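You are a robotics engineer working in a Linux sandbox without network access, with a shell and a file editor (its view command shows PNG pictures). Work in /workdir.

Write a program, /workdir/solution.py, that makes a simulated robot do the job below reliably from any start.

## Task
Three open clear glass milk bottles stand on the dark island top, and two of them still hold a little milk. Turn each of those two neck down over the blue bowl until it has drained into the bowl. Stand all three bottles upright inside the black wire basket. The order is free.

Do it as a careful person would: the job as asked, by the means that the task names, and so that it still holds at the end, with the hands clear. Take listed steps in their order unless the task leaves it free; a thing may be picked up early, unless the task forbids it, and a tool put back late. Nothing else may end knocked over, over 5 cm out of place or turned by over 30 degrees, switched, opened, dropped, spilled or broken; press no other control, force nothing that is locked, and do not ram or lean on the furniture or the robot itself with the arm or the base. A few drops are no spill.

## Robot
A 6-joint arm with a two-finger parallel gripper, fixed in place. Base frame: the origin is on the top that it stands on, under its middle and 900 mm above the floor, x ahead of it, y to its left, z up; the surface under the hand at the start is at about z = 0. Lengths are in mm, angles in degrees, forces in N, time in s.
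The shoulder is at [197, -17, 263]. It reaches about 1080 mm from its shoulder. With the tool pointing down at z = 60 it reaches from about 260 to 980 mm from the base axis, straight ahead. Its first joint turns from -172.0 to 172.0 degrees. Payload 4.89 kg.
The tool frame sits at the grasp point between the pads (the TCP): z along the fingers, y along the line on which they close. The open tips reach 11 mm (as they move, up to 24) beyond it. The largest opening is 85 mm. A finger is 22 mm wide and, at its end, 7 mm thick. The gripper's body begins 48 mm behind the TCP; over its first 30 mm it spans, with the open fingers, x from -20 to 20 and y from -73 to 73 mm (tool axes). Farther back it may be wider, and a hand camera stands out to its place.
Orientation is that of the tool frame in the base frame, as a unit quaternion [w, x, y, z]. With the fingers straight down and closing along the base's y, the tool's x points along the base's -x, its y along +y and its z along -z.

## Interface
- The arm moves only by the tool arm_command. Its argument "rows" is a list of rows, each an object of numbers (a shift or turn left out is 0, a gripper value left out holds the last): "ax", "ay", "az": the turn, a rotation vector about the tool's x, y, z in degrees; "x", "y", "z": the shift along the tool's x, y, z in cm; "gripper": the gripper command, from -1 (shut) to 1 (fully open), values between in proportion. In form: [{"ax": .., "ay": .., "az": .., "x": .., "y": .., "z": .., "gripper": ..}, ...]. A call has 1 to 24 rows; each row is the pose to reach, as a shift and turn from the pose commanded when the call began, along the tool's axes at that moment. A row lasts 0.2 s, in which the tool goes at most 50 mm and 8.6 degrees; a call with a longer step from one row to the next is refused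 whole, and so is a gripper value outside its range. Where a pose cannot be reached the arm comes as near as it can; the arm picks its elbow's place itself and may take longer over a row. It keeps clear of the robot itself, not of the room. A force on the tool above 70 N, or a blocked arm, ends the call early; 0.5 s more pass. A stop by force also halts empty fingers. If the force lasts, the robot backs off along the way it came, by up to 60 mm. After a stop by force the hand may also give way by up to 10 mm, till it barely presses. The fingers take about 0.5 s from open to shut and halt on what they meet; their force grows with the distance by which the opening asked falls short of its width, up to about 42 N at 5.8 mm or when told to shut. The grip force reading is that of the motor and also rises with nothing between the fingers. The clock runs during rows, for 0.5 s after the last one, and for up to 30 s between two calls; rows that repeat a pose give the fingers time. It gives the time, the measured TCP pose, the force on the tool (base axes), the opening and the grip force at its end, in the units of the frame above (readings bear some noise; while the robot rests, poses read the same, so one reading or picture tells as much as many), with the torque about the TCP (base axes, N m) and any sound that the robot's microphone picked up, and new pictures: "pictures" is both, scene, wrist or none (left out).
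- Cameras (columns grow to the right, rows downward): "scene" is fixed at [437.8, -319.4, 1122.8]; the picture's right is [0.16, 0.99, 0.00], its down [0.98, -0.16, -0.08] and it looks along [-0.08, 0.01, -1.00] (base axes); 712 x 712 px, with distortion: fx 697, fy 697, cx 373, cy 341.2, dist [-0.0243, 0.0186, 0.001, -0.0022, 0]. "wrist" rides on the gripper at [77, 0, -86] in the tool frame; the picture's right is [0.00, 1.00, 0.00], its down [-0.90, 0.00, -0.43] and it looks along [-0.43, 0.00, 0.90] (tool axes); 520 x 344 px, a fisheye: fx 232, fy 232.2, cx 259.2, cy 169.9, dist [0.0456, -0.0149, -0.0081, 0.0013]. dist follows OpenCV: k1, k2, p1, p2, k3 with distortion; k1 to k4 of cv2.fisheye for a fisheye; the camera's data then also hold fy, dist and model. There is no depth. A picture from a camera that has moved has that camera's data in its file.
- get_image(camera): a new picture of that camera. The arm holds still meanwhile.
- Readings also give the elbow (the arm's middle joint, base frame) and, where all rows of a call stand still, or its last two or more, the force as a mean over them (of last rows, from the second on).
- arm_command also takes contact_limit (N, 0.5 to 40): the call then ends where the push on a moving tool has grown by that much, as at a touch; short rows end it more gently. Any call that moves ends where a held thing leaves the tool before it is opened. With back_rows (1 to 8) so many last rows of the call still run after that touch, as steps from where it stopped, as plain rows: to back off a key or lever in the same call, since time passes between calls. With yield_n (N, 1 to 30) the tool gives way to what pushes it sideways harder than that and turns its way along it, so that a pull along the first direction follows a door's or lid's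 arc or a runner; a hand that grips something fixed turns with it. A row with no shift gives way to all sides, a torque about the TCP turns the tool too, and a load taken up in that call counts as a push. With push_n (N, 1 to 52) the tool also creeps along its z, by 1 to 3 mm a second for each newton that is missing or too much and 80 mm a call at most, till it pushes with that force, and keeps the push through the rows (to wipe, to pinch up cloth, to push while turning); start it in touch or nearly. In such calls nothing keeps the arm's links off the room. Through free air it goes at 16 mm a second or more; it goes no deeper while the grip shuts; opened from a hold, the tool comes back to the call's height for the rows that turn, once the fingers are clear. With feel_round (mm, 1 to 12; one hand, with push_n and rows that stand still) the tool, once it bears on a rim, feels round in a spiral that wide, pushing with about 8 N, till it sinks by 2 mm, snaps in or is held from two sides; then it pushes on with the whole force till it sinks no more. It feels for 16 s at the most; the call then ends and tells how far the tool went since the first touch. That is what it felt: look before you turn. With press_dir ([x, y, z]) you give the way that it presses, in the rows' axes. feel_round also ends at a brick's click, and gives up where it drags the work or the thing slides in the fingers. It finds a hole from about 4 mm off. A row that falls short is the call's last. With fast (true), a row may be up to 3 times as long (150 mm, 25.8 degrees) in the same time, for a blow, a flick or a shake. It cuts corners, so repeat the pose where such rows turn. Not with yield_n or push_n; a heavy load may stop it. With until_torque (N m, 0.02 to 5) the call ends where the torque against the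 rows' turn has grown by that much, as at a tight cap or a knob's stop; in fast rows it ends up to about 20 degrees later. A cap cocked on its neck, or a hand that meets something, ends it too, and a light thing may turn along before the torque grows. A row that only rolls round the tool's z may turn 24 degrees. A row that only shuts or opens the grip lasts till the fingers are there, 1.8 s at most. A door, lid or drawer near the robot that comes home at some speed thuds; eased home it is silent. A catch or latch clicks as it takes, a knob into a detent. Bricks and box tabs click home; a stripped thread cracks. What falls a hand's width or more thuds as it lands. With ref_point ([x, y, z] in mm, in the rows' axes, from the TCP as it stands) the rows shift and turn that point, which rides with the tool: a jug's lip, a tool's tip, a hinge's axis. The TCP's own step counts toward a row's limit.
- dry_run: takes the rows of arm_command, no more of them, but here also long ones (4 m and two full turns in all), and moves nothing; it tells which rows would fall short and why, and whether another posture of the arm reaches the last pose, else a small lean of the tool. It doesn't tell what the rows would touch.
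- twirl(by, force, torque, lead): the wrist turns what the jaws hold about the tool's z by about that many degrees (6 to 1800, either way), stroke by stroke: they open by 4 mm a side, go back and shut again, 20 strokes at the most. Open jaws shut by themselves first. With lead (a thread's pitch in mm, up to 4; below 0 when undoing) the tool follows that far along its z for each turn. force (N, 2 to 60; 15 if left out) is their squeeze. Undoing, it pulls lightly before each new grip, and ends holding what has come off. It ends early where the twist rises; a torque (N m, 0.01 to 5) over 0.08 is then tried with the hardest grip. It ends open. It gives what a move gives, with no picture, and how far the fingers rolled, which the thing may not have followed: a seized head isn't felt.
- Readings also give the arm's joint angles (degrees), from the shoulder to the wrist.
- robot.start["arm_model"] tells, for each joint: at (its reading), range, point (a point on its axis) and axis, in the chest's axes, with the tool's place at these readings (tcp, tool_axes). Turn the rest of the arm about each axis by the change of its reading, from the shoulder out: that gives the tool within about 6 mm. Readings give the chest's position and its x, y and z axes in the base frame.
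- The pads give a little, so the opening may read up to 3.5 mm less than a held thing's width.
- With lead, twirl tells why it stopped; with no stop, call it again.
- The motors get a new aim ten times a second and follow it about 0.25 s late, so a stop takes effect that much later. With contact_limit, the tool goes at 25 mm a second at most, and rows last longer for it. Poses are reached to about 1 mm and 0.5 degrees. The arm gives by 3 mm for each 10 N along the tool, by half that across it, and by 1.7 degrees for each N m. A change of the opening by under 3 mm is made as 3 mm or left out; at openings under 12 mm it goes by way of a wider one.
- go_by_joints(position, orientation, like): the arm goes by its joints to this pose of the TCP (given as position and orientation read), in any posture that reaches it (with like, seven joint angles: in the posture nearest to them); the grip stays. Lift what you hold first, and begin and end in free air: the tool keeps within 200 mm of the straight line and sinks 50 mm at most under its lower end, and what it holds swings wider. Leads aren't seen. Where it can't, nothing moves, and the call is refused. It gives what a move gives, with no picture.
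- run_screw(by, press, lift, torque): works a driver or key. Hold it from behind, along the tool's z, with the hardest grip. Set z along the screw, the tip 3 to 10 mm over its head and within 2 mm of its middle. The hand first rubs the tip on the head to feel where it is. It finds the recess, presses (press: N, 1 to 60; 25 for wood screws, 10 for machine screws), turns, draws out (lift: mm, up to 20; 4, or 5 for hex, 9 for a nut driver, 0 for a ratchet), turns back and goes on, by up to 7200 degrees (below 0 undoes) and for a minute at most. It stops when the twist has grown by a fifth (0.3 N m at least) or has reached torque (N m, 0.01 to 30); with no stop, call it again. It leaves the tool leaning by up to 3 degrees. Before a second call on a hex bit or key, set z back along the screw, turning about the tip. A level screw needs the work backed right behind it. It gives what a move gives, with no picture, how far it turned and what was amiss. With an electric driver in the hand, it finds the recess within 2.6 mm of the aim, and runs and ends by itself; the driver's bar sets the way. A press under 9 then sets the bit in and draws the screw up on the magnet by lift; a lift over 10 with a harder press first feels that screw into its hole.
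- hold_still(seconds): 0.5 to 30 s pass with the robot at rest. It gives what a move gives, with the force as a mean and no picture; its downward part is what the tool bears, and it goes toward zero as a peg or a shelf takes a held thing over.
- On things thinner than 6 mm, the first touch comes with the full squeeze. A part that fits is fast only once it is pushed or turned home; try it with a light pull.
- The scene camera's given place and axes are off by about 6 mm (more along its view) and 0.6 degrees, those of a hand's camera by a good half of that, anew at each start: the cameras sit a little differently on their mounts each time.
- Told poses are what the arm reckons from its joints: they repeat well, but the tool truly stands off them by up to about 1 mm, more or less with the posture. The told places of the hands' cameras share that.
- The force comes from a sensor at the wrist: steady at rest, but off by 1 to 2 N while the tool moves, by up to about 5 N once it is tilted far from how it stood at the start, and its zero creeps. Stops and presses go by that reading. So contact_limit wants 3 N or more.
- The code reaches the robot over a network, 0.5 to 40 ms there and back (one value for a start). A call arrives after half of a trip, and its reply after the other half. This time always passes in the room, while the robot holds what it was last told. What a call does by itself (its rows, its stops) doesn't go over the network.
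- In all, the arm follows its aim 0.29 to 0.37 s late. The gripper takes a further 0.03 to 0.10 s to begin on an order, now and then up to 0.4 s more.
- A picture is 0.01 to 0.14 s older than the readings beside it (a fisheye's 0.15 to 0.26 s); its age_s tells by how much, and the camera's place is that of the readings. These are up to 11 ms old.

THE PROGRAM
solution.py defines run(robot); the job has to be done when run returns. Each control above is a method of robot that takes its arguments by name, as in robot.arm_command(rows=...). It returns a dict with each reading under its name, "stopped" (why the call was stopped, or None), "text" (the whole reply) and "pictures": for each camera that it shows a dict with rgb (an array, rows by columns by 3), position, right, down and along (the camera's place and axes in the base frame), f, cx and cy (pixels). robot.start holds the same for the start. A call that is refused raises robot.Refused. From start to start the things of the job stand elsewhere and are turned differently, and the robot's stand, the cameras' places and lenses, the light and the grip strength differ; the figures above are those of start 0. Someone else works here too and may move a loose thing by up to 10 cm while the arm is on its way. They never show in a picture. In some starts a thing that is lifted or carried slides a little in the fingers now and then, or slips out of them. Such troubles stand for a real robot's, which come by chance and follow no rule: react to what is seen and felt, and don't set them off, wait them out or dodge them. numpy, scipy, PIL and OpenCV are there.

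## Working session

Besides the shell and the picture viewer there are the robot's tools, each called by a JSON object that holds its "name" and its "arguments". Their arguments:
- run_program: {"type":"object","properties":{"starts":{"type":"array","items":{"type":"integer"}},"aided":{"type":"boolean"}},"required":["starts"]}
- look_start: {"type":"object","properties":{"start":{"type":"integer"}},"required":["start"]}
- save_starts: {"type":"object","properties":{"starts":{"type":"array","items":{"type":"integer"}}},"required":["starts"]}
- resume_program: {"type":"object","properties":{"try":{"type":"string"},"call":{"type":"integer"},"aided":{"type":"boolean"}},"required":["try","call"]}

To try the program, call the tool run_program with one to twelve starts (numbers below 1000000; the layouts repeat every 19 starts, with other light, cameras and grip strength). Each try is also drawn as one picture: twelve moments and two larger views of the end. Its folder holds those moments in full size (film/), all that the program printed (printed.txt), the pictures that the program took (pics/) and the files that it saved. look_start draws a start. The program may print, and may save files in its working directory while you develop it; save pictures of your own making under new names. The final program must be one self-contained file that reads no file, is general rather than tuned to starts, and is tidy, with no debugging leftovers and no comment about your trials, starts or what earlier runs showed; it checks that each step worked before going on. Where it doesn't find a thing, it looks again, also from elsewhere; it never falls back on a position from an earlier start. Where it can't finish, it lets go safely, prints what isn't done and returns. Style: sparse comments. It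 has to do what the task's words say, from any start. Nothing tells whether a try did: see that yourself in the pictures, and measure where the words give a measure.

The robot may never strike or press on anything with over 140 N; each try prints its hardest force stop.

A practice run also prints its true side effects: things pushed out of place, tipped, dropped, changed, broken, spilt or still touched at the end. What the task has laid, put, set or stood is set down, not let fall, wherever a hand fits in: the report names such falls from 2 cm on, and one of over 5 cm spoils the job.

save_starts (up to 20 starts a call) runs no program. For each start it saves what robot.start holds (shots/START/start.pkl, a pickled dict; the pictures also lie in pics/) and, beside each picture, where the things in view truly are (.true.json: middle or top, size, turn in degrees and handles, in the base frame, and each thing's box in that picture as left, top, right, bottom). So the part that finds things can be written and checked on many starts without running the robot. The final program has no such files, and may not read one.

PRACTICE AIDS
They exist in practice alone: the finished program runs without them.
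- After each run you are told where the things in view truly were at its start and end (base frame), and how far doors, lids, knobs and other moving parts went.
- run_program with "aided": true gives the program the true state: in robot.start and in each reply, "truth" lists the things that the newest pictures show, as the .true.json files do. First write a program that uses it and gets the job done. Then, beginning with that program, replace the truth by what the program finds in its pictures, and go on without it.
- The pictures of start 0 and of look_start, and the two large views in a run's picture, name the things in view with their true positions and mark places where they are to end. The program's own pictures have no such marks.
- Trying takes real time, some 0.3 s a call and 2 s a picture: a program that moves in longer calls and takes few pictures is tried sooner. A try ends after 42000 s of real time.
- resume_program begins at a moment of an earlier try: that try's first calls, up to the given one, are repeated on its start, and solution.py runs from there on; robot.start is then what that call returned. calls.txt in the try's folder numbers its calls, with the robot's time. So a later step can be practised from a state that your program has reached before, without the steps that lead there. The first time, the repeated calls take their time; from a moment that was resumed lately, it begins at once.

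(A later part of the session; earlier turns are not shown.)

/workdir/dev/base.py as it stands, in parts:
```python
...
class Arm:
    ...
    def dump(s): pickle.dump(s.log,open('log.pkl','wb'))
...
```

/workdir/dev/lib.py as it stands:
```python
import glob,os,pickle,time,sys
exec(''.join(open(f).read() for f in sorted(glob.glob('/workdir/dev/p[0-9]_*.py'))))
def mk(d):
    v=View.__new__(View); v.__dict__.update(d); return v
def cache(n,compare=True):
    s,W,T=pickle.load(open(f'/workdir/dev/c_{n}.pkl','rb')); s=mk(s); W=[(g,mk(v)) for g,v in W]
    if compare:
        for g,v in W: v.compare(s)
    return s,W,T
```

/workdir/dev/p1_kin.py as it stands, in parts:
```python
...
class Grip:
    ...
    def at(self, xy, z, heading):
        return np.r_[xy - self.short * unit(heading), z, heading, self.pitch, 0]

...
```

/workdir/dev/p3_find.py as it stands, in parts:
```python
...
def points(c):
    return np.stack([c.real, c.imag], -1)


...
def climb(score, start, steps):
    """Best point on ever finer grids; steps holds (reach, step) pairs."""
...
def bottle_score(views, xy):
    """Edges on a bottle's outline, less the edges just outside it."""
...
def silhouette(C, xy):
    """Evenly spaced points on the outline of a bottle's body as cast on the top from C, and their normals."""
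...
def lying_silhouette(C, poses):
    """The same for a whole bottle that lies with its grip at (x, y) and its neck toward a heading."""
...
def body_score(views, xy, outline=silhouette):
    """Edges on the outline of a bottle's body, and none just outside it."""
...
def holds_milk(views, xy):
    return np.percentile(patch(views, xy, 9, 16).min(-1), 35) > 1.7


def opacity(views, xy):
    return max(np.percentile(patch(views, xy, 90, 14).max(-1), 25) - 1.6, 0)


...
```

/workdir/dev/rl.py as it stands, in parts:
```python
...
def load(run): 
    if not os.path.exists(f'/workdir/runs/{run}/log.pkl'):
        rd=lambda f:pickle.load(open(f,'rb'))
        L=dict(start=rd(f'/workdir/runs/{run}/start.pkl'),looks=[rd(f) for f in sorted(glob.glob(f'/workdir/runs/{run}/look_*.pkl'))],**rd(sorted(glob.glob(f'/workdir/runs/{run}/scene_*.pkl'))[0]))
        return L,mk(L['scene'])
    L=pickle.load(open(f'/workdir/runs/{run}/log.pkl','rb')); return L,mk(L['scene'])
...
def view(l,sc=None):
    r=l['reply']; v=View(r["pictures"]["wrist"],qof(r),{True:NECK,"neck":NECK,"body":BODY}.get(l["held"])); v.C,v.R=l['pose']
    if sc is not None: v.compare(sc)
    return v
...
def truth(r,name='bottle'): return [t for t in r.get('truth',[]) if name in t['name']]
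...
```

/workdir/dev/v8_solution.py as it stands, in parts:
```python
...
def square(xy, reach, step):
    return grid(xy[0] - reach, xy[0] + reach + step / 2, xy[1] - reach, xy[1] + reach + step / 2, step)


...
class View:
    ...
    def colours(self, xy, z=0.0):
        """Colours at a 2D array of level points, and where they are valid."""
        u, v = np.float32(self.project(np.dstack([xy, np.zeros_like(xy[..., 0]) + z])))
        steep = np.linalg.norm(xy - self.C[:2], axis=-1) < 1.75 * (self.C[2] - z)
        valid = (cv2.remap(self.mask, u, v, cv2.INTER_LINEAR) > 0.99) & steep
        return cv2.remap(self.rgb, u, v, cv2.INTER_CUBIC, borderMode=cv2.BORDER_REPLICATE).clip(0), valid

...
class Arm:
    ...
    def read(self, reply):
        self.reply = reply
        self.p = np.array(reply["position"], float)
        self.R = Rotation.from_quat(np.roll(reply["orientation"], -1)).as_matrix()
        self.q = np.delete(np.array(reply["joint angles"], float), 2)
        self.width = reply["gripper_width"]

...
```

```bash
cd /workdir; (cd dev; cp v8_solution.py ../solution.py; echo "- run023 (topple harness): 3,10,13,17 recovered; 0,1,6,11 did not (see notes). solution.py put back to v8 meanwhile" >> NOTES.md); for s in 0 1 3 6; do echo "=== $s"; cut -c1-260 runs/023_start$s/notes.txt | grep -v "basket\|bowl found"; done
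```

```text
=== 0
-1 0 > survey
11 74 found 12 [(0.42, array([ 470. , -299.5]), 'M'), (0.38, array([ 383., -193.]), 'M'), (0.33, array([ 540.5, -160. ]), ''), (0.1, array([ 40.5, -36. ]), ''), (0.08, array([312., 317.]), '')]
11 74 > pick [ 540.5 -160. ] False N
12 102 hover shift [ 1.  -0.5] 0.523 False ('err', array([ 0.5, -0.5]), 0)
13 109 grasp shift [1. 0.] 0.371 False ('err', array([0.5, 0. ]), 0)
13 111 shut True 43.5 [0.4, 1.2, -0.4]
13 111 TOPPLE 107.945 42
13 122 > pick [ 540.5 -160. ] False N
14 127 moved bowl [389.  -35.5] [380. -31.] [379.0, -30.0, 30.0]
14 129 > pick [ 540.5 -160. ] False N
15 134 hover shift [-5.5 20.5] 0.165 False ('err', array([ -26. , -125.5]), 89)
15 134 > search [ 540.5 -160. ] False
19 158 found 4 [(0.04, array([ 464. , -177.5]), ''), (0.02, array([638.5, -41. ]), ''), (0.01, array([ 550.5, -252. ]), '')]
19 158 lying 4 [565.5 -23.  114. ] 0.155 ('along/side', -2.0522240126245017, -0.4503247717094826, {'centre': [561.0, -14.0, 37.0], 'yaw': -155.0, 'tilt': 89})
23 206 lying 8 [565.5 -23.  114. ] 0.129 ('along/side', -2.0522240126245017, -0.4503247717094826, {'centre': [561.0, -14.0, 37.0], 'yaw': -155.0, 'tilt': 89})
23 212 righting None
23 212 > pick [ 383. -193.] True B
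24 237 hover shift [-2.  -2.5] 0.779 True ('err', array([-2. , -1.5]), 0)
25 248 grasp shift [-0.5 -2. ] 0.735 True ('err', array([-0.5, -1. ]), 0)
25 251 shut True 73.3 [-0.5, -1.8, 0.2]
28 261 slide 31.5 73.6 ('true', 28.2, 1)
28 261 set_down [ 383. -193.] 26 ([382.0, -192.0, 299.0], 1)
28 272 touch set_down 29.4 73.6 [0.4, -0.7, -2.0] stopped in row 21
28 278 righting None
28 278 > pick [ 383. -193.] True B
29 295 hover shift [-3.5  1. ] 0.778 True ('err', array([-1.5, -1. ]), 0)
30 307 grasp shift [1. 0.] 0.738 True ('err', array([-0.5, -1. ]), 0)
30 309 shut True 73.3 [-0.3, -0.2, 0.0]
33 319 slide 1.0 73.3 ('true', 0.1, 1)
34 321 > drain
35 338 aslant 0.497 0.417 (array([379., -29.]), 0.5066369272047474)
36 344 preflow 0.627 0.625
36 374 > set_aside
37 381 set_down [ 379.5 -192. ] 26 ([382.0, -191.0, 326.0], 0)
37 394 touch set_down 1.5 70.0 [0.4, -0.7, -3.3] stopped in row 12
37 400 righting None
37 400 > pick [ 379.5 -192. ] False N
38 407 hover shift [ 3.5 -6.5] 0.424 False ('err', array([ 1. , -6.5]), 0)
38 407 > search [ 379.5 -192. ] False
42 429 found 4 [(0.35, array([ 469. , -300.5]), 'M'), (0.04, array([ 387.5, -169. ]), ''), (0.02, array([ 297., -103.]), ''), (-0.02, array([460.5, -71.5]), ''), (-0.05, array([386.5, -80. ]), '')]
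42 429 lying 4 [588.5 -74.5 289.5] 0.093 ('along/side', 74.20949884000551, 5.727326021391802, {'centre': [561.0, -14.0, 37.0], 'yaw': -155.0, 'tilt': 89})
46 473 lying 8 [584.5 -67.5 295.5] 0.095 ('along/side', 66.40532348771245, -1.821589497022087, {'centre': [561.0, -14.0, 37.0], 'yaw': -155.0, 'tilt': 89})
46 473 TROUBLE search a bottle is not where it was
46 473 TROUBLE pick a bottle is not where it was
46 473 > clear_hand
46 480 > survey
58 555 found 12 [(0.4, array([ 469., -300.]), 'M'), (0.21, array([ 380.5, -191.5]), ''), (0.08, array([320.5, 332. ]), ''), (0.07, array([207. , 248.5]), ''), (0.07, array([390.5, 300. ]), '')]
58 555 righting None
58 555 > pick [ 380.5 -191.5] False N
59 576 hover shift [-11.  22.] 0.337 False ('err', array([-12.5,  22.5]), 0)
59 576 > search [ 380.5 -191.5] False
63 598 found 4 [(0.38, array([ 469., -300.]), 'M'), (0.22, array([ 381. , -191.5]), ''), (0.02, array([ 408.5, -126.5]), ''), (0.01, array([ 457.5, -190.5]), ''), (0.01, array([ 303.5, -106. ]), '')]
63 600 righting None
63 600 > pick [ 381.  -191.5] False N
63 614 shut True 44.0 [0.1, 1.5, 0.3]
63 614 TOPPLE 256.642 5
63 624 righting None
63 624 > pick [ 381.  -191.5] False N
64 629 hover shift [-30.   32.5] 0.257 False ('err', array([-48., 161.]), 91)
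64 629 > search [ 381.  -191.5] False
68 651 found 4 [(0.32, array([ 472.5, -300.5]), 'M'), (0.03, array([ 296.5, -102. ]), '')]
68 651 lying 4 [587.5 -70.  290.5] 0.087 ('along/side', 69.73413820128616, 5.210199664552368, {'centre': [561.0, -14.0, 37.0], 'yaw': -155.0, 'tilt': 89})
72 690 lying 8 [570.5 -36.5 115. ] 0.094 ('along/side', -16.406798694861283, 0.8989869123175261, {'centre': [561.0, -14.0, 37.0], 'yaw': -155.0, 'tilt': 89})
72 690 TROUBLE search a bottle is not where it was
72 690 TROUBLE pick a bottle is not where it was
72 690 > clear_hand
72 697 > survey
84 771 found 12 [(0.34, array([ 471.5, -300. ]), 'M'), (0.12, array([ 494.5, -472.5]), ''), (0.08, array([301.5, 323. ]), ''), (0.05, array([147.5,  82.5]), ''), (0.02, array([217.5, 172. ]), '')]
86 799 found 14 [(0.34, array([ 472., -300.]), 'M'), (0.08, array([301.5, 323. ]), ''), (0.05, array([147.5,  82.5]), ''), (0.03, array([217.5, 172. ]), ''), (0.02, array([ 456., -752.]), '')]
86 799 righting None
86 799 > pick [ 472. -300.] True N
87 814 hover shift [0.  0.5] 0.676 True ('err', array([-1. ,  0.5]), 0)
88 820 grasp shift [1. 1.] 0.61 True ('err', array([0., 1.]), 0)
88 823 shut True 41.1 [-0.3, 1.5, 0.1]
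91 834 slide -1.538 41.1 ('true', 0.1, 0)
92 835 > set_aside
93 840 set_down [ 472. -156.] 75 ([473.0, -157.0, 326.0], 0)
93 854 touch set_down 0.2 41.1 [0.3, 1.1, -3.1] stopped in row 13
93 860 righting None
93 860 > pick [ 472. -156.] True B
94 871 hover shift [ 2. -2.] 0.795 True ('err', array([ 1., -1.]), 0)
95 882 grasp shift [0. 2.] 0.765 True ('err', array([1., 1.]), 0)
95 884 shut True 73.3 [-0.6, 0.9, -1.4]
95 887 TROUBLE pick the arm did not get there (stopped in row 7: the held thing left the tool; the commanded pose is now the measured one)
95 887 > clear_hand
95 892 > set_aside
96 895 set_down [ 474. -158.] 26 ([474.0, -156.0, 258.0], 0)
96 904 touch set_down 69.2 55.3 [-0.8, 2.0, -4.4] stopped in row 13
96 904 TROUBLE set_aside a bottle found no footing
96 908 > set_aside
97 913 set_down [ 298. -126.] 26 ([299.0, -124.0, 258.0], 1)
97 922 touch set_down 72.3 53.2 [0.0, 0.8, -3.9] stopped in row 13
97 922 TROUBLE set_aside a bottle found no footing
97 927 > set_aside
98 931 set_down [ 266. -206.] 26 ([266.0, -205.0, 255.0], 0)
98 938 touch set_down 110.7 48.5 [0.1, 1.2, -4.8] stopped in row 5:
98 938 TROUBLE set_aside a bottle found no footing
98 943 > set_aside
99 950 set_down [ 506. -238.] 26 ([506.0, -239.0, 245.0], 1)
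99 958 touch set_down 83.7 44.9 [0.4, 1.1, -2.8] stopped in row 10
99 958 TROUBLE set_aside a bottle found no footing
99 958 > clear_hand
99 962 > set_aside
100 963 TROUBLE set_aside there is no free way to set the bottle down
100 968 > set_aside
101 969 TROUBLE set_aside there is no free way to set the bottle down
101 974 > set_aside
102 974 TROUBLE set_aside there is no free way to set the bottle down
102 979 > set_aside
103 980 TROUBLE set_aside there is no free way to set the bottle down
103 980 end 349 MB
=== 1
-1 0 > survey
11 70 found 12 [(0.49, array([497.5, 140. ]), 'M'), (0.4, array([454. , 275.5]), ''), (0.4, array([270.5, 184.5]), 'M'), (0.18, array([ 872., -323.]), ''), (0.17, array([1047. , -255.5]), '')]
11 70 > pick [454.  275.5] False N
12 102 hover shift [2. 0.] 0.533 False ('err', array([2. , 1.5]), 0)
13 108 grasp shift [ 0.5 -0.5] 0.515 False ('err', array([0.5, 1. ]), 0)
13 111 shut True 43.9 [-1.0, 0.2, -0.2]
13 111 TOPPLE 243.596 15
13 120 > pick [454.  275.5] False N
14 125 hover shift [-8.5 10. ] 0.078 False ('err', array([ 59.5, 120.5]), 91)
14 125 > search [454.  275.5] False
18 149 found 4 [(0.29, array([498., 142.]), 'M'), (0.04, array([449.5, 391. ]), ''), (0.03, array([559., 203.]), ''), (0.03, array([425.5, 239.5]), ''), (-0.01, array([565. , 285.5]), '')]
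18 149 lying 4 [391.5 174.  237.5] 0.26 ('along/side', -2.545670858223527, -0.19704352315053203, {'centre': [386.0, 165.0, 34.0], 'yaw': -35.0, 'tilt': 91})
22 194 lying 8 [391.5 174.  237.5] 0.305 ('along/side', -2.545670858223527, -0.19704352315053203, {'centre': [386.0, 165.0, 34.0], 'yaw': -35.0, 'tilt': 91})
22 199 righting None
22 199 > pick [270.5 184.5] True B
23 218 hover shift [-1.   0.5] 0.79 True ('err', array([-0.5,  1. ]), 0)
24 230 grasp shift [-1.  1.] 0.749 True ('err', array([-0.5,  1.5]), 0)
24 232 shut True 69.1 [-1.1, -0.3, 3.1]
27 242 slide -2.0 69.1 ('true', -0.2, 0)
28 243 > drain
29 258 aslant 0.6 0.417 (array([205.5, 348.5]), 0.6346232674338601)
30 264 preflow 0.615 0.438
30 293 > set_aside
31 300 set_down [334.5 328.5] 26 ([334.0, 328.0, 327.0], 0)
31 313 touch set_down 0.7 69.1 [-3.9, 0.1, -2.7] stopped in row 13
31 319 righting None
31 319 > pick [334.5 328.5] False N
32 326 hover shift [-3.5 -1. ] 0.785 False ('err', array([-2. , -0.5]), 0)
33 332 grasp shift [ 0.5 -0.5] 0.622 False ('err', array([-1.5, -1. ]), 0)
33 335 shut True 43.2 [-1.0, -0.2, 0.5]
36 345 slide -4.5 43.2 ('true', -0.2, 0)
39 364 set_down [ 633.11 -223.74] 75 ([633.0, -226.0, 226.0], 1)
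39 377 touch set_down 4.9 43.2 [-0.9, -0.1, -2.6] stopped in row 13
39 382 short end
=== 3
-1 0 > survey
11 72 found 12 [(0.51, array([ 657.5, -136. ]), ''), (0.47, array([ 407. , -308.5]), 'M'), (0.41, array([ 346. , -217.5]), 'M'), (0.11, array([ 41., -36.]), ''), (0.07, array([ 592.5, -405.5]), '')]
11 72 > pick [ 657.5 -136. ] False N
12 100 hover shift [1. 0.] 0.663 False ('err', array([1.5, 0. ]), 0)
13 106 grasp shift [-1.   1.5] 0.332 False ('err', array([-0.5,  1.5]), 0)
13 108 shut True 42.5 [-0.3, 0.0, 0.6]
13 108 TOPPLE 222.57 1
13 118 > pick [ 657.5 -136. ] False N
14 124 hover shift [-11.  16.] 0.105 False ('err', array([93.5, 86. ]), 91)
14 124 > search [ 657.5 -136. ] False
18 148 found 4 [(0.07, array([ 599.5, -169. ]), ''), (0.03, array([ 711., -240.]), ''), (0.02, array([664.5, -97. ]), ''), (0.02, array([ 585.5, -261.5]), '')]
18 148 lying 4 [ 561.  -199.5  219. ] 0.372 ('along/side', -2.3077502334797364, -0.016885621071586886, {'centre': [553.0, -206.0, 34.0], 'yaw': 126.0, 'tilt': 91})
22 198 lying 8 [ 561.  -199.5  219. ] 0.38 ('along/side', -2.3077502334797364, -0.016885621071586886, {'centre': [553.0, -206.0, 34.0], 'yaw': 126.0, 'tilt': 91})
22 204 righting (17, array([ 561. , -199.5,  340. ,  219. ,  107. ,    0. ]), 129.0)
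22 204 > stand_up
22 221 shut True 68.0 [-0.8, 0.4, 0.7]
22 236 > set_aside
23 244 set_down [ 481.  -119.5] 17 ([481.0, -118.0, 329.0], 1)
23 258 touch set_down -1.4 68.0 [-3.0, -1.0, -2.1] stopped in row 14
23 264 > pick [ 481.  -119.5] False N
24 271 hover shift [1.5 0.5] 0.601 False ('err', array([ 2.5, -1. ]), 0)
25 278 grasp shift [-1.  1.] 0.59 False ('err', array([1.5, 0. ]), 0)
25 280 shut True 41.8 [-0.9, -0.1, 0.5]
25 280 TOPPLE 282.807 16
25 290 > pick [ 482.5 -119. ] False N
26 295 hover shift [ 9.  -8.5] 0.513 False ('err', array([ 2.5, -2.5]), 0)
27 302 grasp shift [-2.   2.5] 0.592 False ('err', array([0.5, 0. ]), 0)
27 304 shut True 40.7 [0.0, 0.2, 0.9]
30 315 slide 1.423 40.7 ('true', 0.1, 0)
33 334 set_down [ 391.14 -625.04] 75 ([393.0, -622.0, 226.0], 0)
33 347 touch set_down 4.8 40.7 [-0.7, -0.1, -1.9] stopped in row 13
33 352 short end
=== 6
-1 0 > survey
11 70 found 12 [(0.4, array([ 471., -250.]), 'M'), (0.39, array([401.5, -99.5]), 'M'), (0.34, array([495.5, -32. ]), ''), (0.08, array([ 212., -796.]), ''), (0.05, array([ 611. , -421.5]), '')]
11 70 > pick [495.5 -32. ] False N
12 99 hover shift [1. 0.] 0.668 False ('err', array([ 2.5, -1. ]), 0)
13 106 grasp shift [-1.5  1.5] 0.364 False ('err', array([0. , 0.5]), 0)
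13 108 shut True 40.7 [-0.4, 1.3, 0.2]
13 108 TOPPLE 282.253 41
13 118 > pick [495.5 -32. ] False N
14 123 hover shift [-27.5   4.5] 0.26 False ('err', array([68. , 72.5]), 0)
14 123 > search [495.5 -32. ] False
18 147 found 4 [(0.32, array([ 401. , -100.5]), 'M'), (0.02, array([395.5,  37. ]), ''), (0.02, array([507. , -47.5]), ''), (0.01, array([ 550.5, -134. ]), ''), (0.0, array([600.,  47.]), '')]
18 147 lying 4 [ 526.  -147.5  280. ] 0.286 ('along/side', 2.5835573584328673, 0.9550649771681425, {'centre': [526.0, -153.0, 34.0], 'yaw': -172.0, 'tilt': 91})
22 195 lying 8 [ 526.  -146.5  279.5] 0.293 ('along/side', 1.5891435900080095, 1.0728094380944089, {'centre': [526.0, -153.0, 34.0], 'yaw': -172.0, 'tilt': 91})
22 201 righting (17, array([ 526. , -146.5,  340. ,  279.5,  107. ,    0. ]), -170.50000000000003)
22 201 > stand_up
22 218 shut True 68.0 [-1.8, 2.7, 0.1]
22 233 > set_aside
23 242 set_down [ 302.  -162.5] 17 ([302.0, -162.0, 325.0], 1)
23 255 touch set_down 3.0 68.0 [-4.0, 5.2, -3.7] stopped in row 12
23 261 > pick [ 302.  -162.5] False N
24 267 hover shift [ 3.  -2.5] 0.293 False ('err', array([ 2., -2.]), 0)
25 274 grasp shift [-0.5  1. ] 0.392 False ('err', array([ 1.5, -1. ]), 0)
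25 277 shut True 40.7 [-0.6, 0.8, 0.4]
25 277 TOPPLE 228.488 3
25 286 > pick [ 305. -165.] False N
26 292 hover shift [ -4.5 -36.5] 0.292 False ('err', array([ -99.5, -101.5]), 0)
26 292 > search [ 305. -165.] False
30 312 found 4 [(0.22, array([401.5, -95.5]), 'M'), (-0.0, array([ 386. , -199.5]), ''), (-0.03, array([ 274., -186.]), ''), (-0.03, array([ 381.5, -282.5]), '')]
30 312 lying 4 [ 213.5 -311.   268.5] 0.159 ('along/side', 83.91344761664904, 42.501746681216325, {'centre': [173.0, -234.0, 35.0], 'yaw': 130.0, 'tilt': 90})
34 356 lying 8 [ 213.5 -314.5  268.5] 0.043 ('along/side', 87.4122482540635, 42.593366000293884, {'centre': [173.0, -234.0, 35.0], 'yaw': 130.0, 'tilt': 90})
34 356 TROUBLE search a bottle is not where it was
34 356 TROUBLE pick a bottle is not where it was
34 356 > clear_hand
34 363 > survey
46 440 found 12 [(0.4, array([ 401., -100.]), 'M'), (0.35, array([ 470. , -250.5]), 'M'), (0.05, array([419. , 304.5]), ''), (0.05, array([334.5, 292.5]), ''), (0.04, array([315. ,  71.5]), '')]
52 514 found 18 [(0.41, array([ 401., -100.]), 'M'), (0.36, array([ 470.5, -250.5]), 'M'), (0.08, array([ 212. , -812.5]), ''), (0.04, array([ 452.5, -358.5]), ''), (0.04, array([ 629.5, -386.5]), '')]
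52 514 TROUBLE survey a bottle was not found
52 514 > clear_hand
52 521 > survey
64 596 found 12 [(0.39, array([ 471., -250.]), 'M'), (0.34, array([400., -99.]), 'M'), (0.06, array([413. , 283.5]), ''), (0.05, array([699.5, 173. ]), ''), (0.03, array([305., 337.]), '')]
68 647 found 16 [(0.39, array([400.5, -99.5]), 'M'), (0.38, array([ 471., -250.]), 'M'), (0.06, array([668. ,  19.5]), ''), (0.05, array([ 204.5, -452. ]), ''), (0.04, array([ 346.5, -789.5]), '')]
68 647 > pick [400.5 -99.5] True B
69 669 hover shift [ 1.5 -0.5] 0.785 True ('err', array([2., 0.]), 0)
70 680 grasp shift [1.5 0. ] 0.737 True ('err', array([2. , 0.5]), 0)
70 682 shut True 73.3 [-0.3, 2.9, -2.3]
73 692 slide 2.5 73.3 ('true', 0.8, 0)
74 694 > drain
75 706 aslant 0.607 0.625 (array([390.5, 102. ]), 0.6536142216172329)
76 712 preflow 0.672 0.667
76 741 > set_aside
77 745 set_down [400.5 -99.5] 26 ([400.0, -99.0, 323.0], 0)
77 758 touch set_down 5.3 68.0 [-1.2, 3.4, -5.7] stopped in row 9:
77 764 > pick [400.5 -99.5] False N
78 770 hover shift [-5.   3.5] 0.578 False ('err', array([0.5, 1. ]), 0)
79 776 grasp shift [-1.  1.] 0.65 False ('err', array([-0.5,  2. ]), 0)
79 778 shut True 41.2 [-0.8, 1.3, 0.0]
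82 789 slide 0.423 40.7 ('true', 0.6, 0)
85 808 set_down [ 391.32 -576.02] 75 ([392.0, -576.0, 222.0], 1)
85 820 touch set_down 8.8 40.7 [-0.1, 1.1, -2.1] stopped in row 11
85 824 short end
```

```bash
cd /workdir; for s in 10 11 13 17; do echo "=== $s"; cut -c1-260 runs/023_start$s/notes.txt | grep -v "basket\|bowl found"; done
```

```text
=== 10
-1 0 > survey
11 69 found 12 [(0.51, array([ 420.5, -144. ]), 'M'), (0.44, array([ 480., -283.]), 'M'), (0.31, array([530.5, -80.5]), ''), (0.12, array([ 353. , -819.5]), ''), (0.09, array([ 470.5, -479.5]), '')]
11 69 > pick [530.5 -80.5] False N
12 96 hover shift [-0.5  1.5] 0.616 False ('err', array([0., 1.]), 0)
13 102 grasp shift [0.5 0.5] 0.636 False ('err', array([1., 0.]), 0)
13 105 shut True 43.6 [0.2, -0.3, 0.2]
13 105 TOPPLE 158.848 19
13 114 > pick [530.5 -80.5] False N
14 119 hover shift [-20.   22.5] 0.629 False ('err', array([-2.5,  3. ]), 0)
14 121 > pick [510.5 -58. ] False N
15 126 hover shift [ 3.5 -2.5] 0.61 False ('err', array([1. , 0.5]), 0)
16 132 grasp shift [-2.   1.5] 0.6 False ('err', array([-1.,  2.]), 0)
16 134 shut True 43.2 [0.0, -0.6, 0.1]
16 134 TOPPLE 161.061 12
16 143 > pick [514.  -60.5] False N
17 148 hover shift [ 11.5 -15. ] 0.203 False ('err', array([105.5,  68.5]), 0)
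17 148 > search [514.  -60.5] False
21 171 found 4 [(0.46, array([ 420.5, -143.5]), 'M'), (0.05, array([ 567.5, -180.5]), ''), (0.04, array([ 502.5, -108.5]), ''), (0.03, array([528.,  -1.]), ''), (-0.01, array([423.5,  57.5]), '')]
21 171 lying 4 [450.5 -38.  347.5] 0.251 ('along/side', 69.11976701876948, -0.7899870703619428, {'centre': [391.0, -24.0, 34.0], 'yaw': -100.0, 'tilt': 91})
25 218 lying 8 [426.5 -32.5 167.5] 0.227 ('along/side', -28.4982449712315, 0.6149097657167849, {'centre': [391.0, -24.0, 34.0], 'yaw': -100.0, 'tilt': 91})
25 223 righting (8, array([426.5, -32.5, 340. , 167.5,  98. ,   0. ]), 167.5)
25 223 > stand_up
25 242 shut True 67.6 [-0.1, 0.1, 1.2]
25 252 > set_aside
26 262 set_down [ 282.5 -128.5] 8 ([283.0, -126.0, 354.0], 1)
26 279 touch set_down -27.2 67.6 [0.7, 1.6, -1.9] stopped in row 13
26 285 > pick [ 282.5 -128.5] False N
27 292 hover shift [2. 1.] 0.66 False ('err', array([ 1.5, -0.5]), 0)
28 298 grasp shift [-2.5  2.5] 0.683 False ('err', array([-1.,  2.]), 0)
28 300 shut True 43.2 [-0.5, -0.3, 0.1]
31 310 slide 0.423 43.2 ('true', -0.8, 0)
34 328 set_down [ 389.82 -576.02] 75 ([390.0, -574.0, 226.0], 0)
34 341 touch set_down 4.7 43.2 [0.4, -0.1, -2.2] stopped in row 13
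34 346 short end
=== 11
-1 0 > survey
11 67 found 12 [(0.46, array([ 581.5, -135.5]), ''), (0.4, array([ 422., -340.]), 'M'), (0.32, array([375.5, -84. ]), 'M'), (0.05, array([ 259.5, -637. ]), ''), (0.05, array([ 644., -275.]), '')]
11 67 > pick [ 581.5 -135.5] False N
12 94 hover shift [ 1.  -1.5] 0.67 False ('err', array([ 1.5, -1. ]), 0)
13 100 grasp shift [ 0.5 -0.5] 0.576 False ('err', array([1., 0.]), 0)
13 102 shut True 43.7 [0.5, -0.8, 1.0]
13 102 TOPPLE 183.75 15
13 115 > pick [ 581.5 -135.5] False N
14 120 hover shift [-7.5 13. ] 0.058 False ('err', array([120. ,  28.5]), 91)
14 120 > search [ 581.5 -135.5] False
18 143 found 4 [(0.05, array([664.5, -31. ]), ''), (0.03, array([ 656. , -134.5]), ''), (0.01, array([ 485.5, -166.5]), ''), (-0.01, array([ 590.5, -258.5]), ''), (-0.01, array([ 694. , -213.5]), '')]
18 143 lying 4 [ 464.  -150.5  182.5] 0.342 ('along/side', -2.0122919095012373, -0.06333023713757067, {'centre': [454.0, -151.0, 34.0], 'yaw': -89.0, 'tilt': 91})
22 186 lying 8 [ 462.5 -150.5  182.5] 0.376 ('along/side', -0.5137195771284507, -0.12875931818557432, {'centre': [454.0, -151.0, 34.0], 'yaw': -89.0, 'tilt': 91})
22 191 righting (17, array([ 462.5, -150.5,  340. ,  182.5,  107. ,    0. ]), -177.50000000000003)
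22 191 > stand_up
22 208 shut True 68.1 [0.0, -1.0, 1.2]
22 211 > search [ 462.5 -150.5] False
26 239 found 4 [(0.03, array([ 559.5, -279.5]), ''), (0.01, array([567., -83.]), ''), (-0.0, array([382.5, -26. ]), '')]
26 239 lying 4 [ 460.5 -148.5  181.5] 0.398 ('along/side', -0.5101757364461635, -0.2773246018708469, {'centre': [452.0, -149.0, 34.0], 'yaw': -91.0, 'tilt': 91})
30 286 lying 8 [ 460.5 -148.5  181.5] 0.401 ('along/side', -0.5101757364461635, -0.2773246018708469, {'centre': [452.0, -149.0, 34.0], 'yaw': -91.0, 'tilt': 91})
30 286 righting (8, array([ 460.5, -148.5,  340. ,  181.5,   98. ,    0. ]), 136.5)
30 286 > stand_up
30 308 shut True 68.1 [0.6, -0.9, 0.0]
30 320 > set_aside
31 328 set_down [ 364.5 -180.5] 8 ([368.0, -174.0, 319.0], 49)
31 332 touch set_down 177.1 68.1 [3.1, 1.0, -4.7] stopped in row 14
31 332 TROUBLE set_aside a bottle found no footing
31 332 TROUBLE stand_up a bottle found no footing
31 332 > clear_hand
31 334 > set_aside
32 343 set_down [ 220.5 -212.5] 8 ([217.0, -207.0, 318.0], 49)
32 352 touch set_down 67.4 68.1 [4.9, 1.8, -3.8] stopped in row 13
32 352 TROUBLE set_aside a bottle found no footing
32 356 > set_aside
33 357 TROUBLE set_aside there is no free way to set the bottle down
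33 363 > set_aside
34 364 TROUBLE set_aside there is no free way to set the bottle down
34 371 > set_aside
35 371 TROUBLE set_aside there is no free way to set the bottle down
35 371 > clear_hand
35 377 > set_aside
36 378 TROUBLE set_aside there is no free way to set the bottle down
36 384 > set_aside
37 385 TROUBLE set_aside there is no free way to set the bottle down
37 391 > set_aside
38 392 TROUBLE set_aside there is no free way to set the bottle down
38 398 > set_aside
39 399 TROUBLE set_aside there is no free way to set the bottle down
39 399 end 313 MB
=== 13
-1 0 > survey
11 70 found 12 [(0.42, array([ 501., -314.]), 'M'), (0.39, array([ 306.5, -210. ]), 'M'), (0.37, array([ 530.5, -129.5]), ''), (0.05, array([243.5, 281. ]), ''), (0.04, array([274. , -14.5]), '')]
11 70 > pick [ 530.5 -129.5] False N
12 98 hover shift [ 1.5 -1.5] 0.355 False ('err', array([ 2., -1.]), 0)
13 104 grasp shift [-1.  2.] 0.33 False ('err', array([-0.5,  2.5]), 0)
13 106 shut True 43.9 [-0.5, -1.5, 1.0]
13 106 TOPPLE 229.208 0
13 116 > pick [ 530.5 -129.5] False N
14 121 hover shift [-5.5 11. ] 0.09 False ('err', array([120. ,  68.5]), 91)
14 121 > search [ 530.5 -129.5] False
18 144 found 4 [(0.07, array([ 566.5, -240.5]), ''), (0.03, array([594. , -81.5]), ''), (0.03, array([507.5, -30. ]), ''), (0.03, array([ 473., -160.]), ''), (0.0, array([ 399.5, -194.5]), '')]
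18 144 lying 4 [ 410. -182.  234.] 0.302 ('along/side', 1.015988766662876, 1.1061587104123893, {'centre': [405.0, -187.0, 34.0], 'yaw': -35.0, 'tilt': 91})
22 188 lying 8 [ 411.  -179.5  234.5] 0.354 ('along/side', -1.590084121938021, 0.5294209423058712, {'centre': [405.0, -187.0, 34.0], 'yaw': -35.0, 'tilt': 91})
22 194 righting (17, array([ 411. , -179.5,  340. ,  234.5,  107. ,    0. ]), -170.50000000000003)
22 194 > stand_up
22 211 shut True 68.0 [0.6, -0.8, 0.2]
22 223 > set_aside
23 232 set_down [475.  -83.5] 17 ([476.0, -85.0, 329.0], 1)
23 246 touch set_down -1.3 68.0 [1.5, -0.3, -3.9] stopped in row 14
23 252 > pick [475.  -83.5] False N
24 258 hover shift [ 0.5 -3.5] 0.61 False ('err', array([ 1.5, -1. ]), 0)
25 265 grasp shift [0.  0.5] 0.484 False ('err', array([ 1.5, -0.5]), 0)
25 267 shut True 43.6 [-0.3, 0.0, 4.9]
25 267 TOPPLE 248.575 11
25 277 > pick [475.5 -87. ] False N
26 282 hover shift [21.5 11.5] 0.008 False ('err', array([ 56. , 132.5]), 91)
26 282 > search [475.5 -87. ] False
30 306 found 4 [(0.04, array([374. , -90.5]), ''), (0.03, array([ 443.5, -145.5]), ''), (0.02, array([ 380.5, -183.5]), ''), (0.01, array([ 586. , -216.5]), ''), (0.01, array([ 499.5, -214. ]), '')]
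30 306 lying 4 [ 444.  -198.5  259. ] 0.343 ('along/side', -1.8978852288824466, 1.1321960942658333, {'centre': [441.0, -208.0, 34.0], 'yaw': 169.0, 'tilt': 91})
34 350 lying 8 [ 443.  -200.5  259. ] 0.395 ('along/side', 0.2561781333894259, 0.5321869015712587, {'centre': [441.0, -208.0, 34.0], 'yaw': 169.0, 'tilt': 91})
34 356 righting (26, array([ 443. , -200.5,  340. ,  259. ,  116. ,    0. ]), -161.0)
34 356 > stand_up
34 373 shut True 68.0 [1.1, 0.0, 0.8]
34 387 > set_aside
35 391 set_down [ 427.  -152.5] 26 ([426.0, -153.0, 327.0], 1)
35 404 touch set_down 1.7 68.0 [0.4, 0.6, -3.1] stopped in row 12
35 410 > pick [ 427.  -152.5] False N
36 416 hover shift [ 1. -2.] 0.59 False ('err', array([ 2. , -1.5]), 0)
37 423 grasp shift [-1.  1.] 0.539 False ('err', array([ 1. , -0.5]), 0)
37 425 shut True 43.2 [0.5, -0.6, 0.1]
40 436 slide -1.038 43.2 ('true', 0.4, 0)
43 454 set_down [ 389.5 -626.5] 75 ([388.0, -624.0, 225.0], 0)
43 468 touch set_down 5.1 43.2 [0.0, -1.5, -2.4] stopped in row 13
43 472 short end
=== 17
-1 0 > survey
11 73 found 12 [(0.56, array([ 371.5, -164.5]), 'M'), (0.43, array([ 472., -321.]), 'M'), (0.38, array([ 626.5, -175. ]), ''), (0.06, array([143.5,  31.5]), ''), (0.03, array([ 584.5, -524.5]), '')]
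11 73 > pick [ 626.5 -175. ] False N
12 102 hover shift [1. 0.] 0.571 False ('err', array([0.5, 0. ]), 0)
13 108 grasp shift [1.  0.5] 0.655 False ('err', array([0.5, 0.5]), 0)
13 110 shut True 44.0 [0.9, 0.5, 0.5]
13 110 TOPPLE 192.41 10
13 120 > pick [ 626.5 -175. ] False N
14 125 hover shift [-15.   15.5] 0.511 False ('err', array([0.5, 0.5]), 0)
14 128 > pick [ 611.5 -159.5] False N
15 132 hover shift [-1.5  3.5] 0.431 False ('err', array([-1.,  4.]), 0)
16 138 grasp shift [ 0.  -1.5] 0.321 False ('err', array([-1. ,  2.5]), 0)
16 141 shut True 43.5 [0.0, -0.2, 0.4]
16 141 TOPPLE 213.354 54
16 150 > pick [ 610. -156.] False N
17 155 hover shift [ 7. 13.] 0.166 False ('err', array([114.,  39.]), 91)
17 155 > search [ 610. -156.] False
21 180 found 4 [(0.03, array([ 598.5, -218. ]), ''), (0.03, array([ 489.5, -186.5]), ''), (0.03, array([481.5, -90. ]), ''), (-0.0, array([ 658. , -275.5]), '')]
21 180 lying 4 [ 513.  -178.   199.5] 0.386 ('along/side', -2.7616423478568923, -0.43249737203099264, {'centre': [503.0, -182.0, 34.0], 'yaw': 112.0, 'tilt': 91})
25 224 lying 8 [ 513.5 -178.   199.5] 0.418 ('along/side', -3.2329630934029816, -0.2655939424141071, {'centre': [503.0, -182.0, 34.0], 'yaw': 112.0, 'tilt': 91})
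25 230 righting (17, array([ 513.5, -178. ,  340. ,  199.5,  107. ,    0. ]), -160.5)
25 230 > stand_up
25 247 shut True 68.0 [0.4, -0.2, 1.1]
25 258 > set_aside
26 267 set_down [ 337.5 -242. ] 17 ([338.0, -241.0, 330.0], 7)
26 281 touch set_down 1.5 68.0 [1.3, -1.2, -4.4] stopped in row 12
26 287 > pick [ 337.5 -242. ] False N
27 293 hover shift [ 1.  12.5] 0.313 False ('err', array([-1.5, -0.5]), 0)
27 293 > search [ 337.5 -242. ] False
31 313 found 4 [(0.38, array([ 371. , -162.5]), 'M'), (0.31, array([ 339.5, -228. ]), ''), (0.04, array([ 232.5, -155.5]), '')]
31 315 > pick [ 339.5 -228. ] False N
31 331 shut True 41.2 [-0.2, 0.2, 0.7]
34 341 slide 24.538 40.5 ('true', 23.6, 0)
34 341 set_down [ 339.5 -228. ] 75 ([340.0, -229.0, 303.0], 0)
34 352 touch set_down 23.8 40.5 [0.3, 0.1, -1.9] stopped in row 22
34 357 > pick [ 339.5 -228. ] False N
35 362 hover shift [-0.5 -0.5] 0.252 False ('err', array([-1. , -0.5]), 0)
36 368 grasp shift [0. 0.] 0.597 False ('err', array([-1. , -0.5]), 0)
36 370 shut True 40.8 [-0.4, 0.1, 0.2]
39 381 slide 1.654 40.8 ('true', 0.3, 0)
42 399 set_down [ 389.82 -675.02] 75 ([390.0, -675.0, 225.0], 0)
42 412 touch set_down 5.2 40.8 [-0.1, 0.0, -2.4] stopped in row 13
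42 417 short end
```

```bash
cd /workdir/dev; cat >> rl.py <<'E'
def looks(run,idx):
    """views idx of a hook run, compared with the reference of their time"""
    rd=lambda f:pickle.load(open(f,'rb')); d=f'/workdir/runs/{run}/'
    sc=mk(rd(sorted(glob.glob(d+'scene_*.pkl'))[0])['scene'])
    for i in range(min(idx),-1,-1):
        l=rd(d+f'look_{i:03}.pkl')
        if l['ref'] is not None: sc.rgb,sc.mask=np.float32(l['ref'][0]),np.float32(l['ref'][1]); break
    L=[rd(d+f'look_{i:03}.pkl') for i in idx]
    return sc,[view(l,sc) for l in L],L
def maps(V,xy,reach,marks=None):
    ims=[]
    for v in V:
        g=np.float32(square(xy,reach,1)); rgb=np.uint8(np.clip((v.colours(g)[0]/255)**.6*255,0,255))
        e=v.at(v.edges,g); m=np.dstack([np.uint8(np.clip(np.hypot(e[...,0],e[...,1])*255,0,255))]*3); m[e[...,2]<=0]=(0,0,90)
        for c,col in (marks(v) if marks else []):
            for q in points(c)-g[0,0]: cv2.circle(m,(int(round(q[1])),int(round(q[0]))),1,col,-1)
        ims.append(np.vstack([rgb,m]))
    return np.hstack(ims)
E
cat > t64.py <<'E'
from rl import *
out=[]
sc,V,L=looks('023_start0',[39,40,41,42]); xy=np.array([382,-192.])
im=maps(V,xy,170,lambda v:[(silhouette(v.C,xy[None])[0][0],(255,0,0))])
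g=np.float32(square(xy,170,1)); rgb,val=sc.colours(g); rgb=np.uint8(np.clip((rgb/255)**.6*255,0,255)); 
out.append(np.hstack([im,np.vstack([rgb,rgb*val[...,None]])]))
print(bottle_score(V,xy[None]),body_score(V,xy[None]),opacity(V,xy),holds_milk(V,xy),climb(lambda c: bottle_score(V,c),xy,[(6,1)]))
sc,V,L=looks('023_start10',[22,23,24,25]); p=np.array([399,-25.5,170.])
im=maps(V,p[:2],170,lambda v:[(lying_silhouette(v.C,p[None])[0][0],(255,0,0))])
g=np.float32(square(p[:2],170,1)); rgb,val=sc.colours(g); rgb=np.uint8(np.clip((rgb/255)**.6*255,0,255)); 
out.append(np.hstack([im,np.vstack([rgb,rgb*val[...,None]])]))
cv2.imwrite('a.png',np.vstack(out)[...,::-1])
E
python3 t64.py
```

```text
[0.1] [0.4] 0 False (array([ 381., -192.]), 0.12924922443754375)
```

View /workdir/dev/a.png

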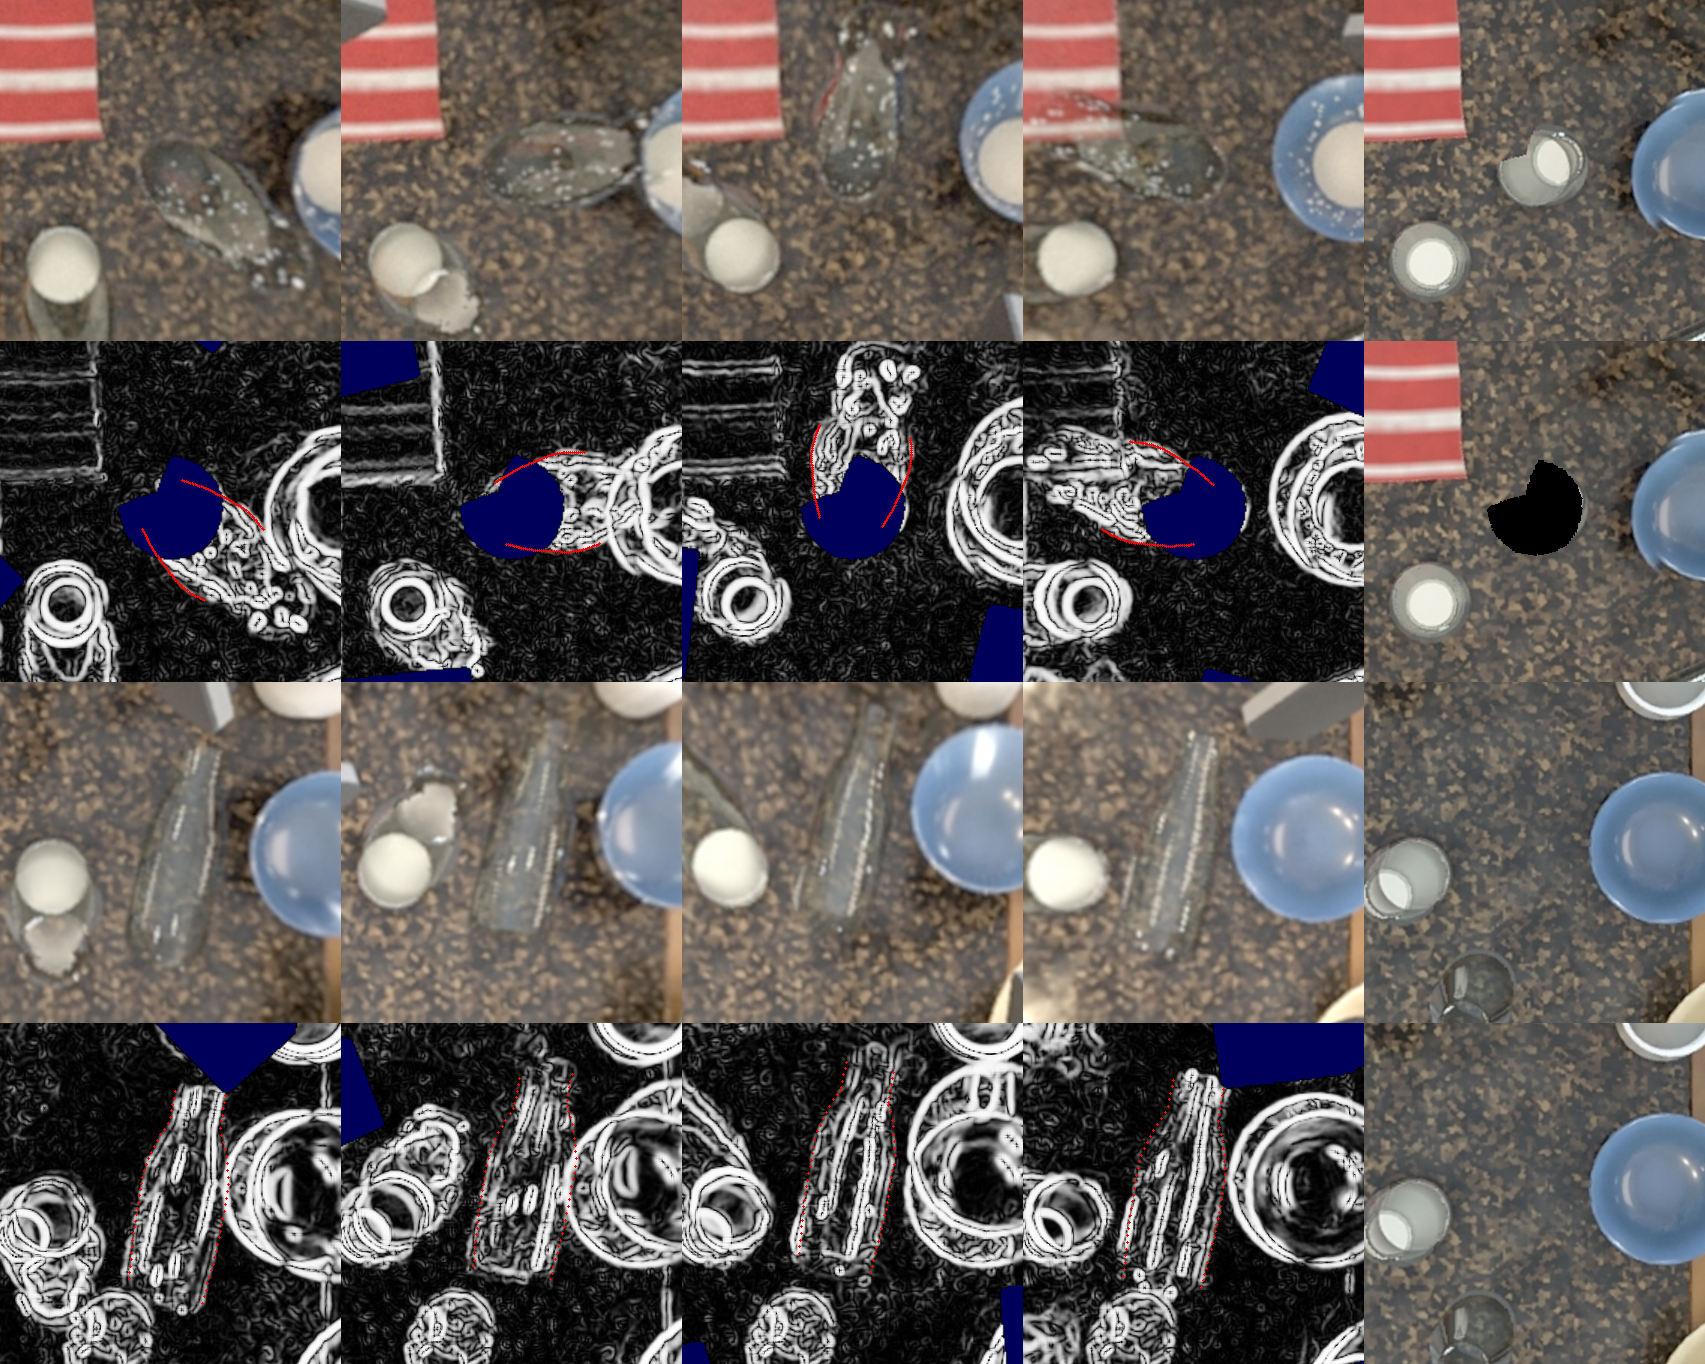

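```bash
cd /workdir/dev; cat > t65.py <<'E'
from rl import *
import re
cases=[]
for f in sorted(glob.glob('../runs/019*/notes.txt')+glob.glob('../runs/02[03]*/notes.txt')):
    run=f.split('/')[2]; lines=open(f).read().splitlines()
    for i,l in enumerate(lines):
        m=re.match(r'(\d+) \d+ > search \[(.*?)\] (\w+)',l)
        if not m: continue
        k=int(m[1]); xy=np.array(m[2].split(),float); m2=re.match(r'(\d+) \d+ found (\d+)',lines[i+1]); n=int(m2[2]); idx=list(range(k+1,k+1+n))
        more=[x for x in lines[i+2:i+4] if re.match(r'\d+ \d+ lying',x)]
        if len(more)==2: idx=list(range(k+1,int(more[1].split()[0])+1))
        sc,V,L=looks(run,idx)
        T={}
        for l in L:
            for t in truth(l['reply']):
                if 'centre' in t: T[tuple(t['centre'])]=t
        room=L[0]['room']; B=[b[0] for b in room['bottles']]; me=np.argmin([np.linalg.norm(b-xy) for b in B]); oth=[b for j,b in enumerate(B) if j!=me]
        ts=[t for t in T.values() if all(np.linalg.norm(np.array(t['centre'][:2])-o)>20 for o in oth)]
        t=min(ts,key=lambda t:np.linalg.norm(np.array(t['centre'][:2])-xy))
        for v in V: v.rgb=np.uint8(v.rgb); v.mask=np.uint8(v.mask); del v.wires, v.bare
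        pickle.dump(dict(run=run,k=k,xy=xy,milk=m[3]=='True',n=n,V=[v.__dict__ for v in V],t=t,oth=oth),open(f'srch_{run}_{k:03}.pkl','wb'))
        print(run,k,xy,m[3],n,len(V),t['centre'],t['tilt'],t['yaw'])
E
python3 t65.py; du -sh srch_* | tail -2; df -h . | tail -1
```

```text
019_start12 12 [534.  -33.8] False 3 3 [540.0, -88.0, 95.0] 0 179.0
019_start14 29 [483.5 -81.3] False 3 3 [417.0, -112.0, 95.0] 0 -4.0
019_start16 16 [729.5 269.5] False 3 3 [703.0, 236.0, 95.0] 0 -128.0
019_start16 61 [667.8 -70.3] False 3 3 [709.0, -58.0, 95.0] 0 136.0
019_start9 18 [ 577.9 -207.6] False 3 3 [635.0, -161.0, 95.0] 0 -88.0
019_start9 67 [527. -27.] False 3 3 [510.0, -39.0, 95.0] 0 -144.0
019_start9 93 [ 424.3 -236.8] True 3 3 [420.0, -322.0, 95.0] 0 91.0
020_start13 29 [ 323.1 -151.5] False 4 4 [307.0, -209.0, 95.0] 0 3.0
020_start13 92 [ 502. -314.] False 4 4 [502.0, -312.0, 95.0] 0 -99.0
020_start15 50 [282.1 -58.6] False 4 4 [349.0, -69.0, 95.0] 0 95.0
020_start16 23 [382. -63.] True 4 4 [441.0, -78.0, 95.0] 0 46.0
020_start16 35 [ 405.1 -106.3] False 4 4 [440.0, -79.0, 95.0] 0 47.0
020_start17 12 [ 570.3 -203.3] False 4 4 [627.0, -175.0, 95.0] 0 6.0
020_start4 12 [ 581.5 -254.1] False 4 4 [591.0, -181.0, 95.0] 0 -180.0
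023_start0 15 [ 540.5 -160. ] False 4 8 [561.0, -14.0, 37.0] 89 -155.0
023_start0 38 [ 379.5 -192. ] False 4 8 [382.0, -192.0, 95.0] 0 -103.0
023_start0 59 [ 380.5 -191.5] False 4 4 [382.0, -192.0, 95.0] 0 -103.0
023_start0 64 [ 381.  -191.5] False 4 8 [399.0, -320.0, 34.0] 91 172.0
023_start1 14 [454.  275.5] False 4 8 [386.0, 165.0, 34.0] 91 -35.0
023_start10 17 [514.  -60.5] False 4 8 [391.0, -24.0, 34.0] 91 -100.0
023_start11 14 [ 581.5 -135.5] False 4 8 [454.0, -151.0, 34.0] 91 -89.0
023_start11 22 [ 462.5 -150.5] False 4 8 [452.0, -149.0, 34.0] 91 -91.0
023_start13 14 [ 530.5 -129.5] False 4 8 [405.0, -187.0, 34.0] 91 -35.0
023_start13 26 [475.5 -87. ] False 4 8 [441.0, -208.0, 34.0] 91 169.0
023_start17 17 [ 610. -156.] False 4 8 [503.0, -182.0, 34.0] 91 112.0
023_start17 27 [ 337.5 -242. ] False 4 4 [340.0, -229.0, 95.0] 0 -86.0
023_start3 14 [ 657.5 -136. ] False 4 8 [553.0, -206.0, 34.0] 91 126.0
023_start6 14 [495.5 -32. ] False 4 8 [526.0, -153.0, 34.0] 91 -172.0
023_start6 26 [ 305. -165.] False 4 8 [173.0, -234.0, 35.0] 90 130.0
25M	srch_023_start6_014.pkl
27M	srch_023_start6_026.pkl
/dev/vda        252G   15G   67G  18% /
```

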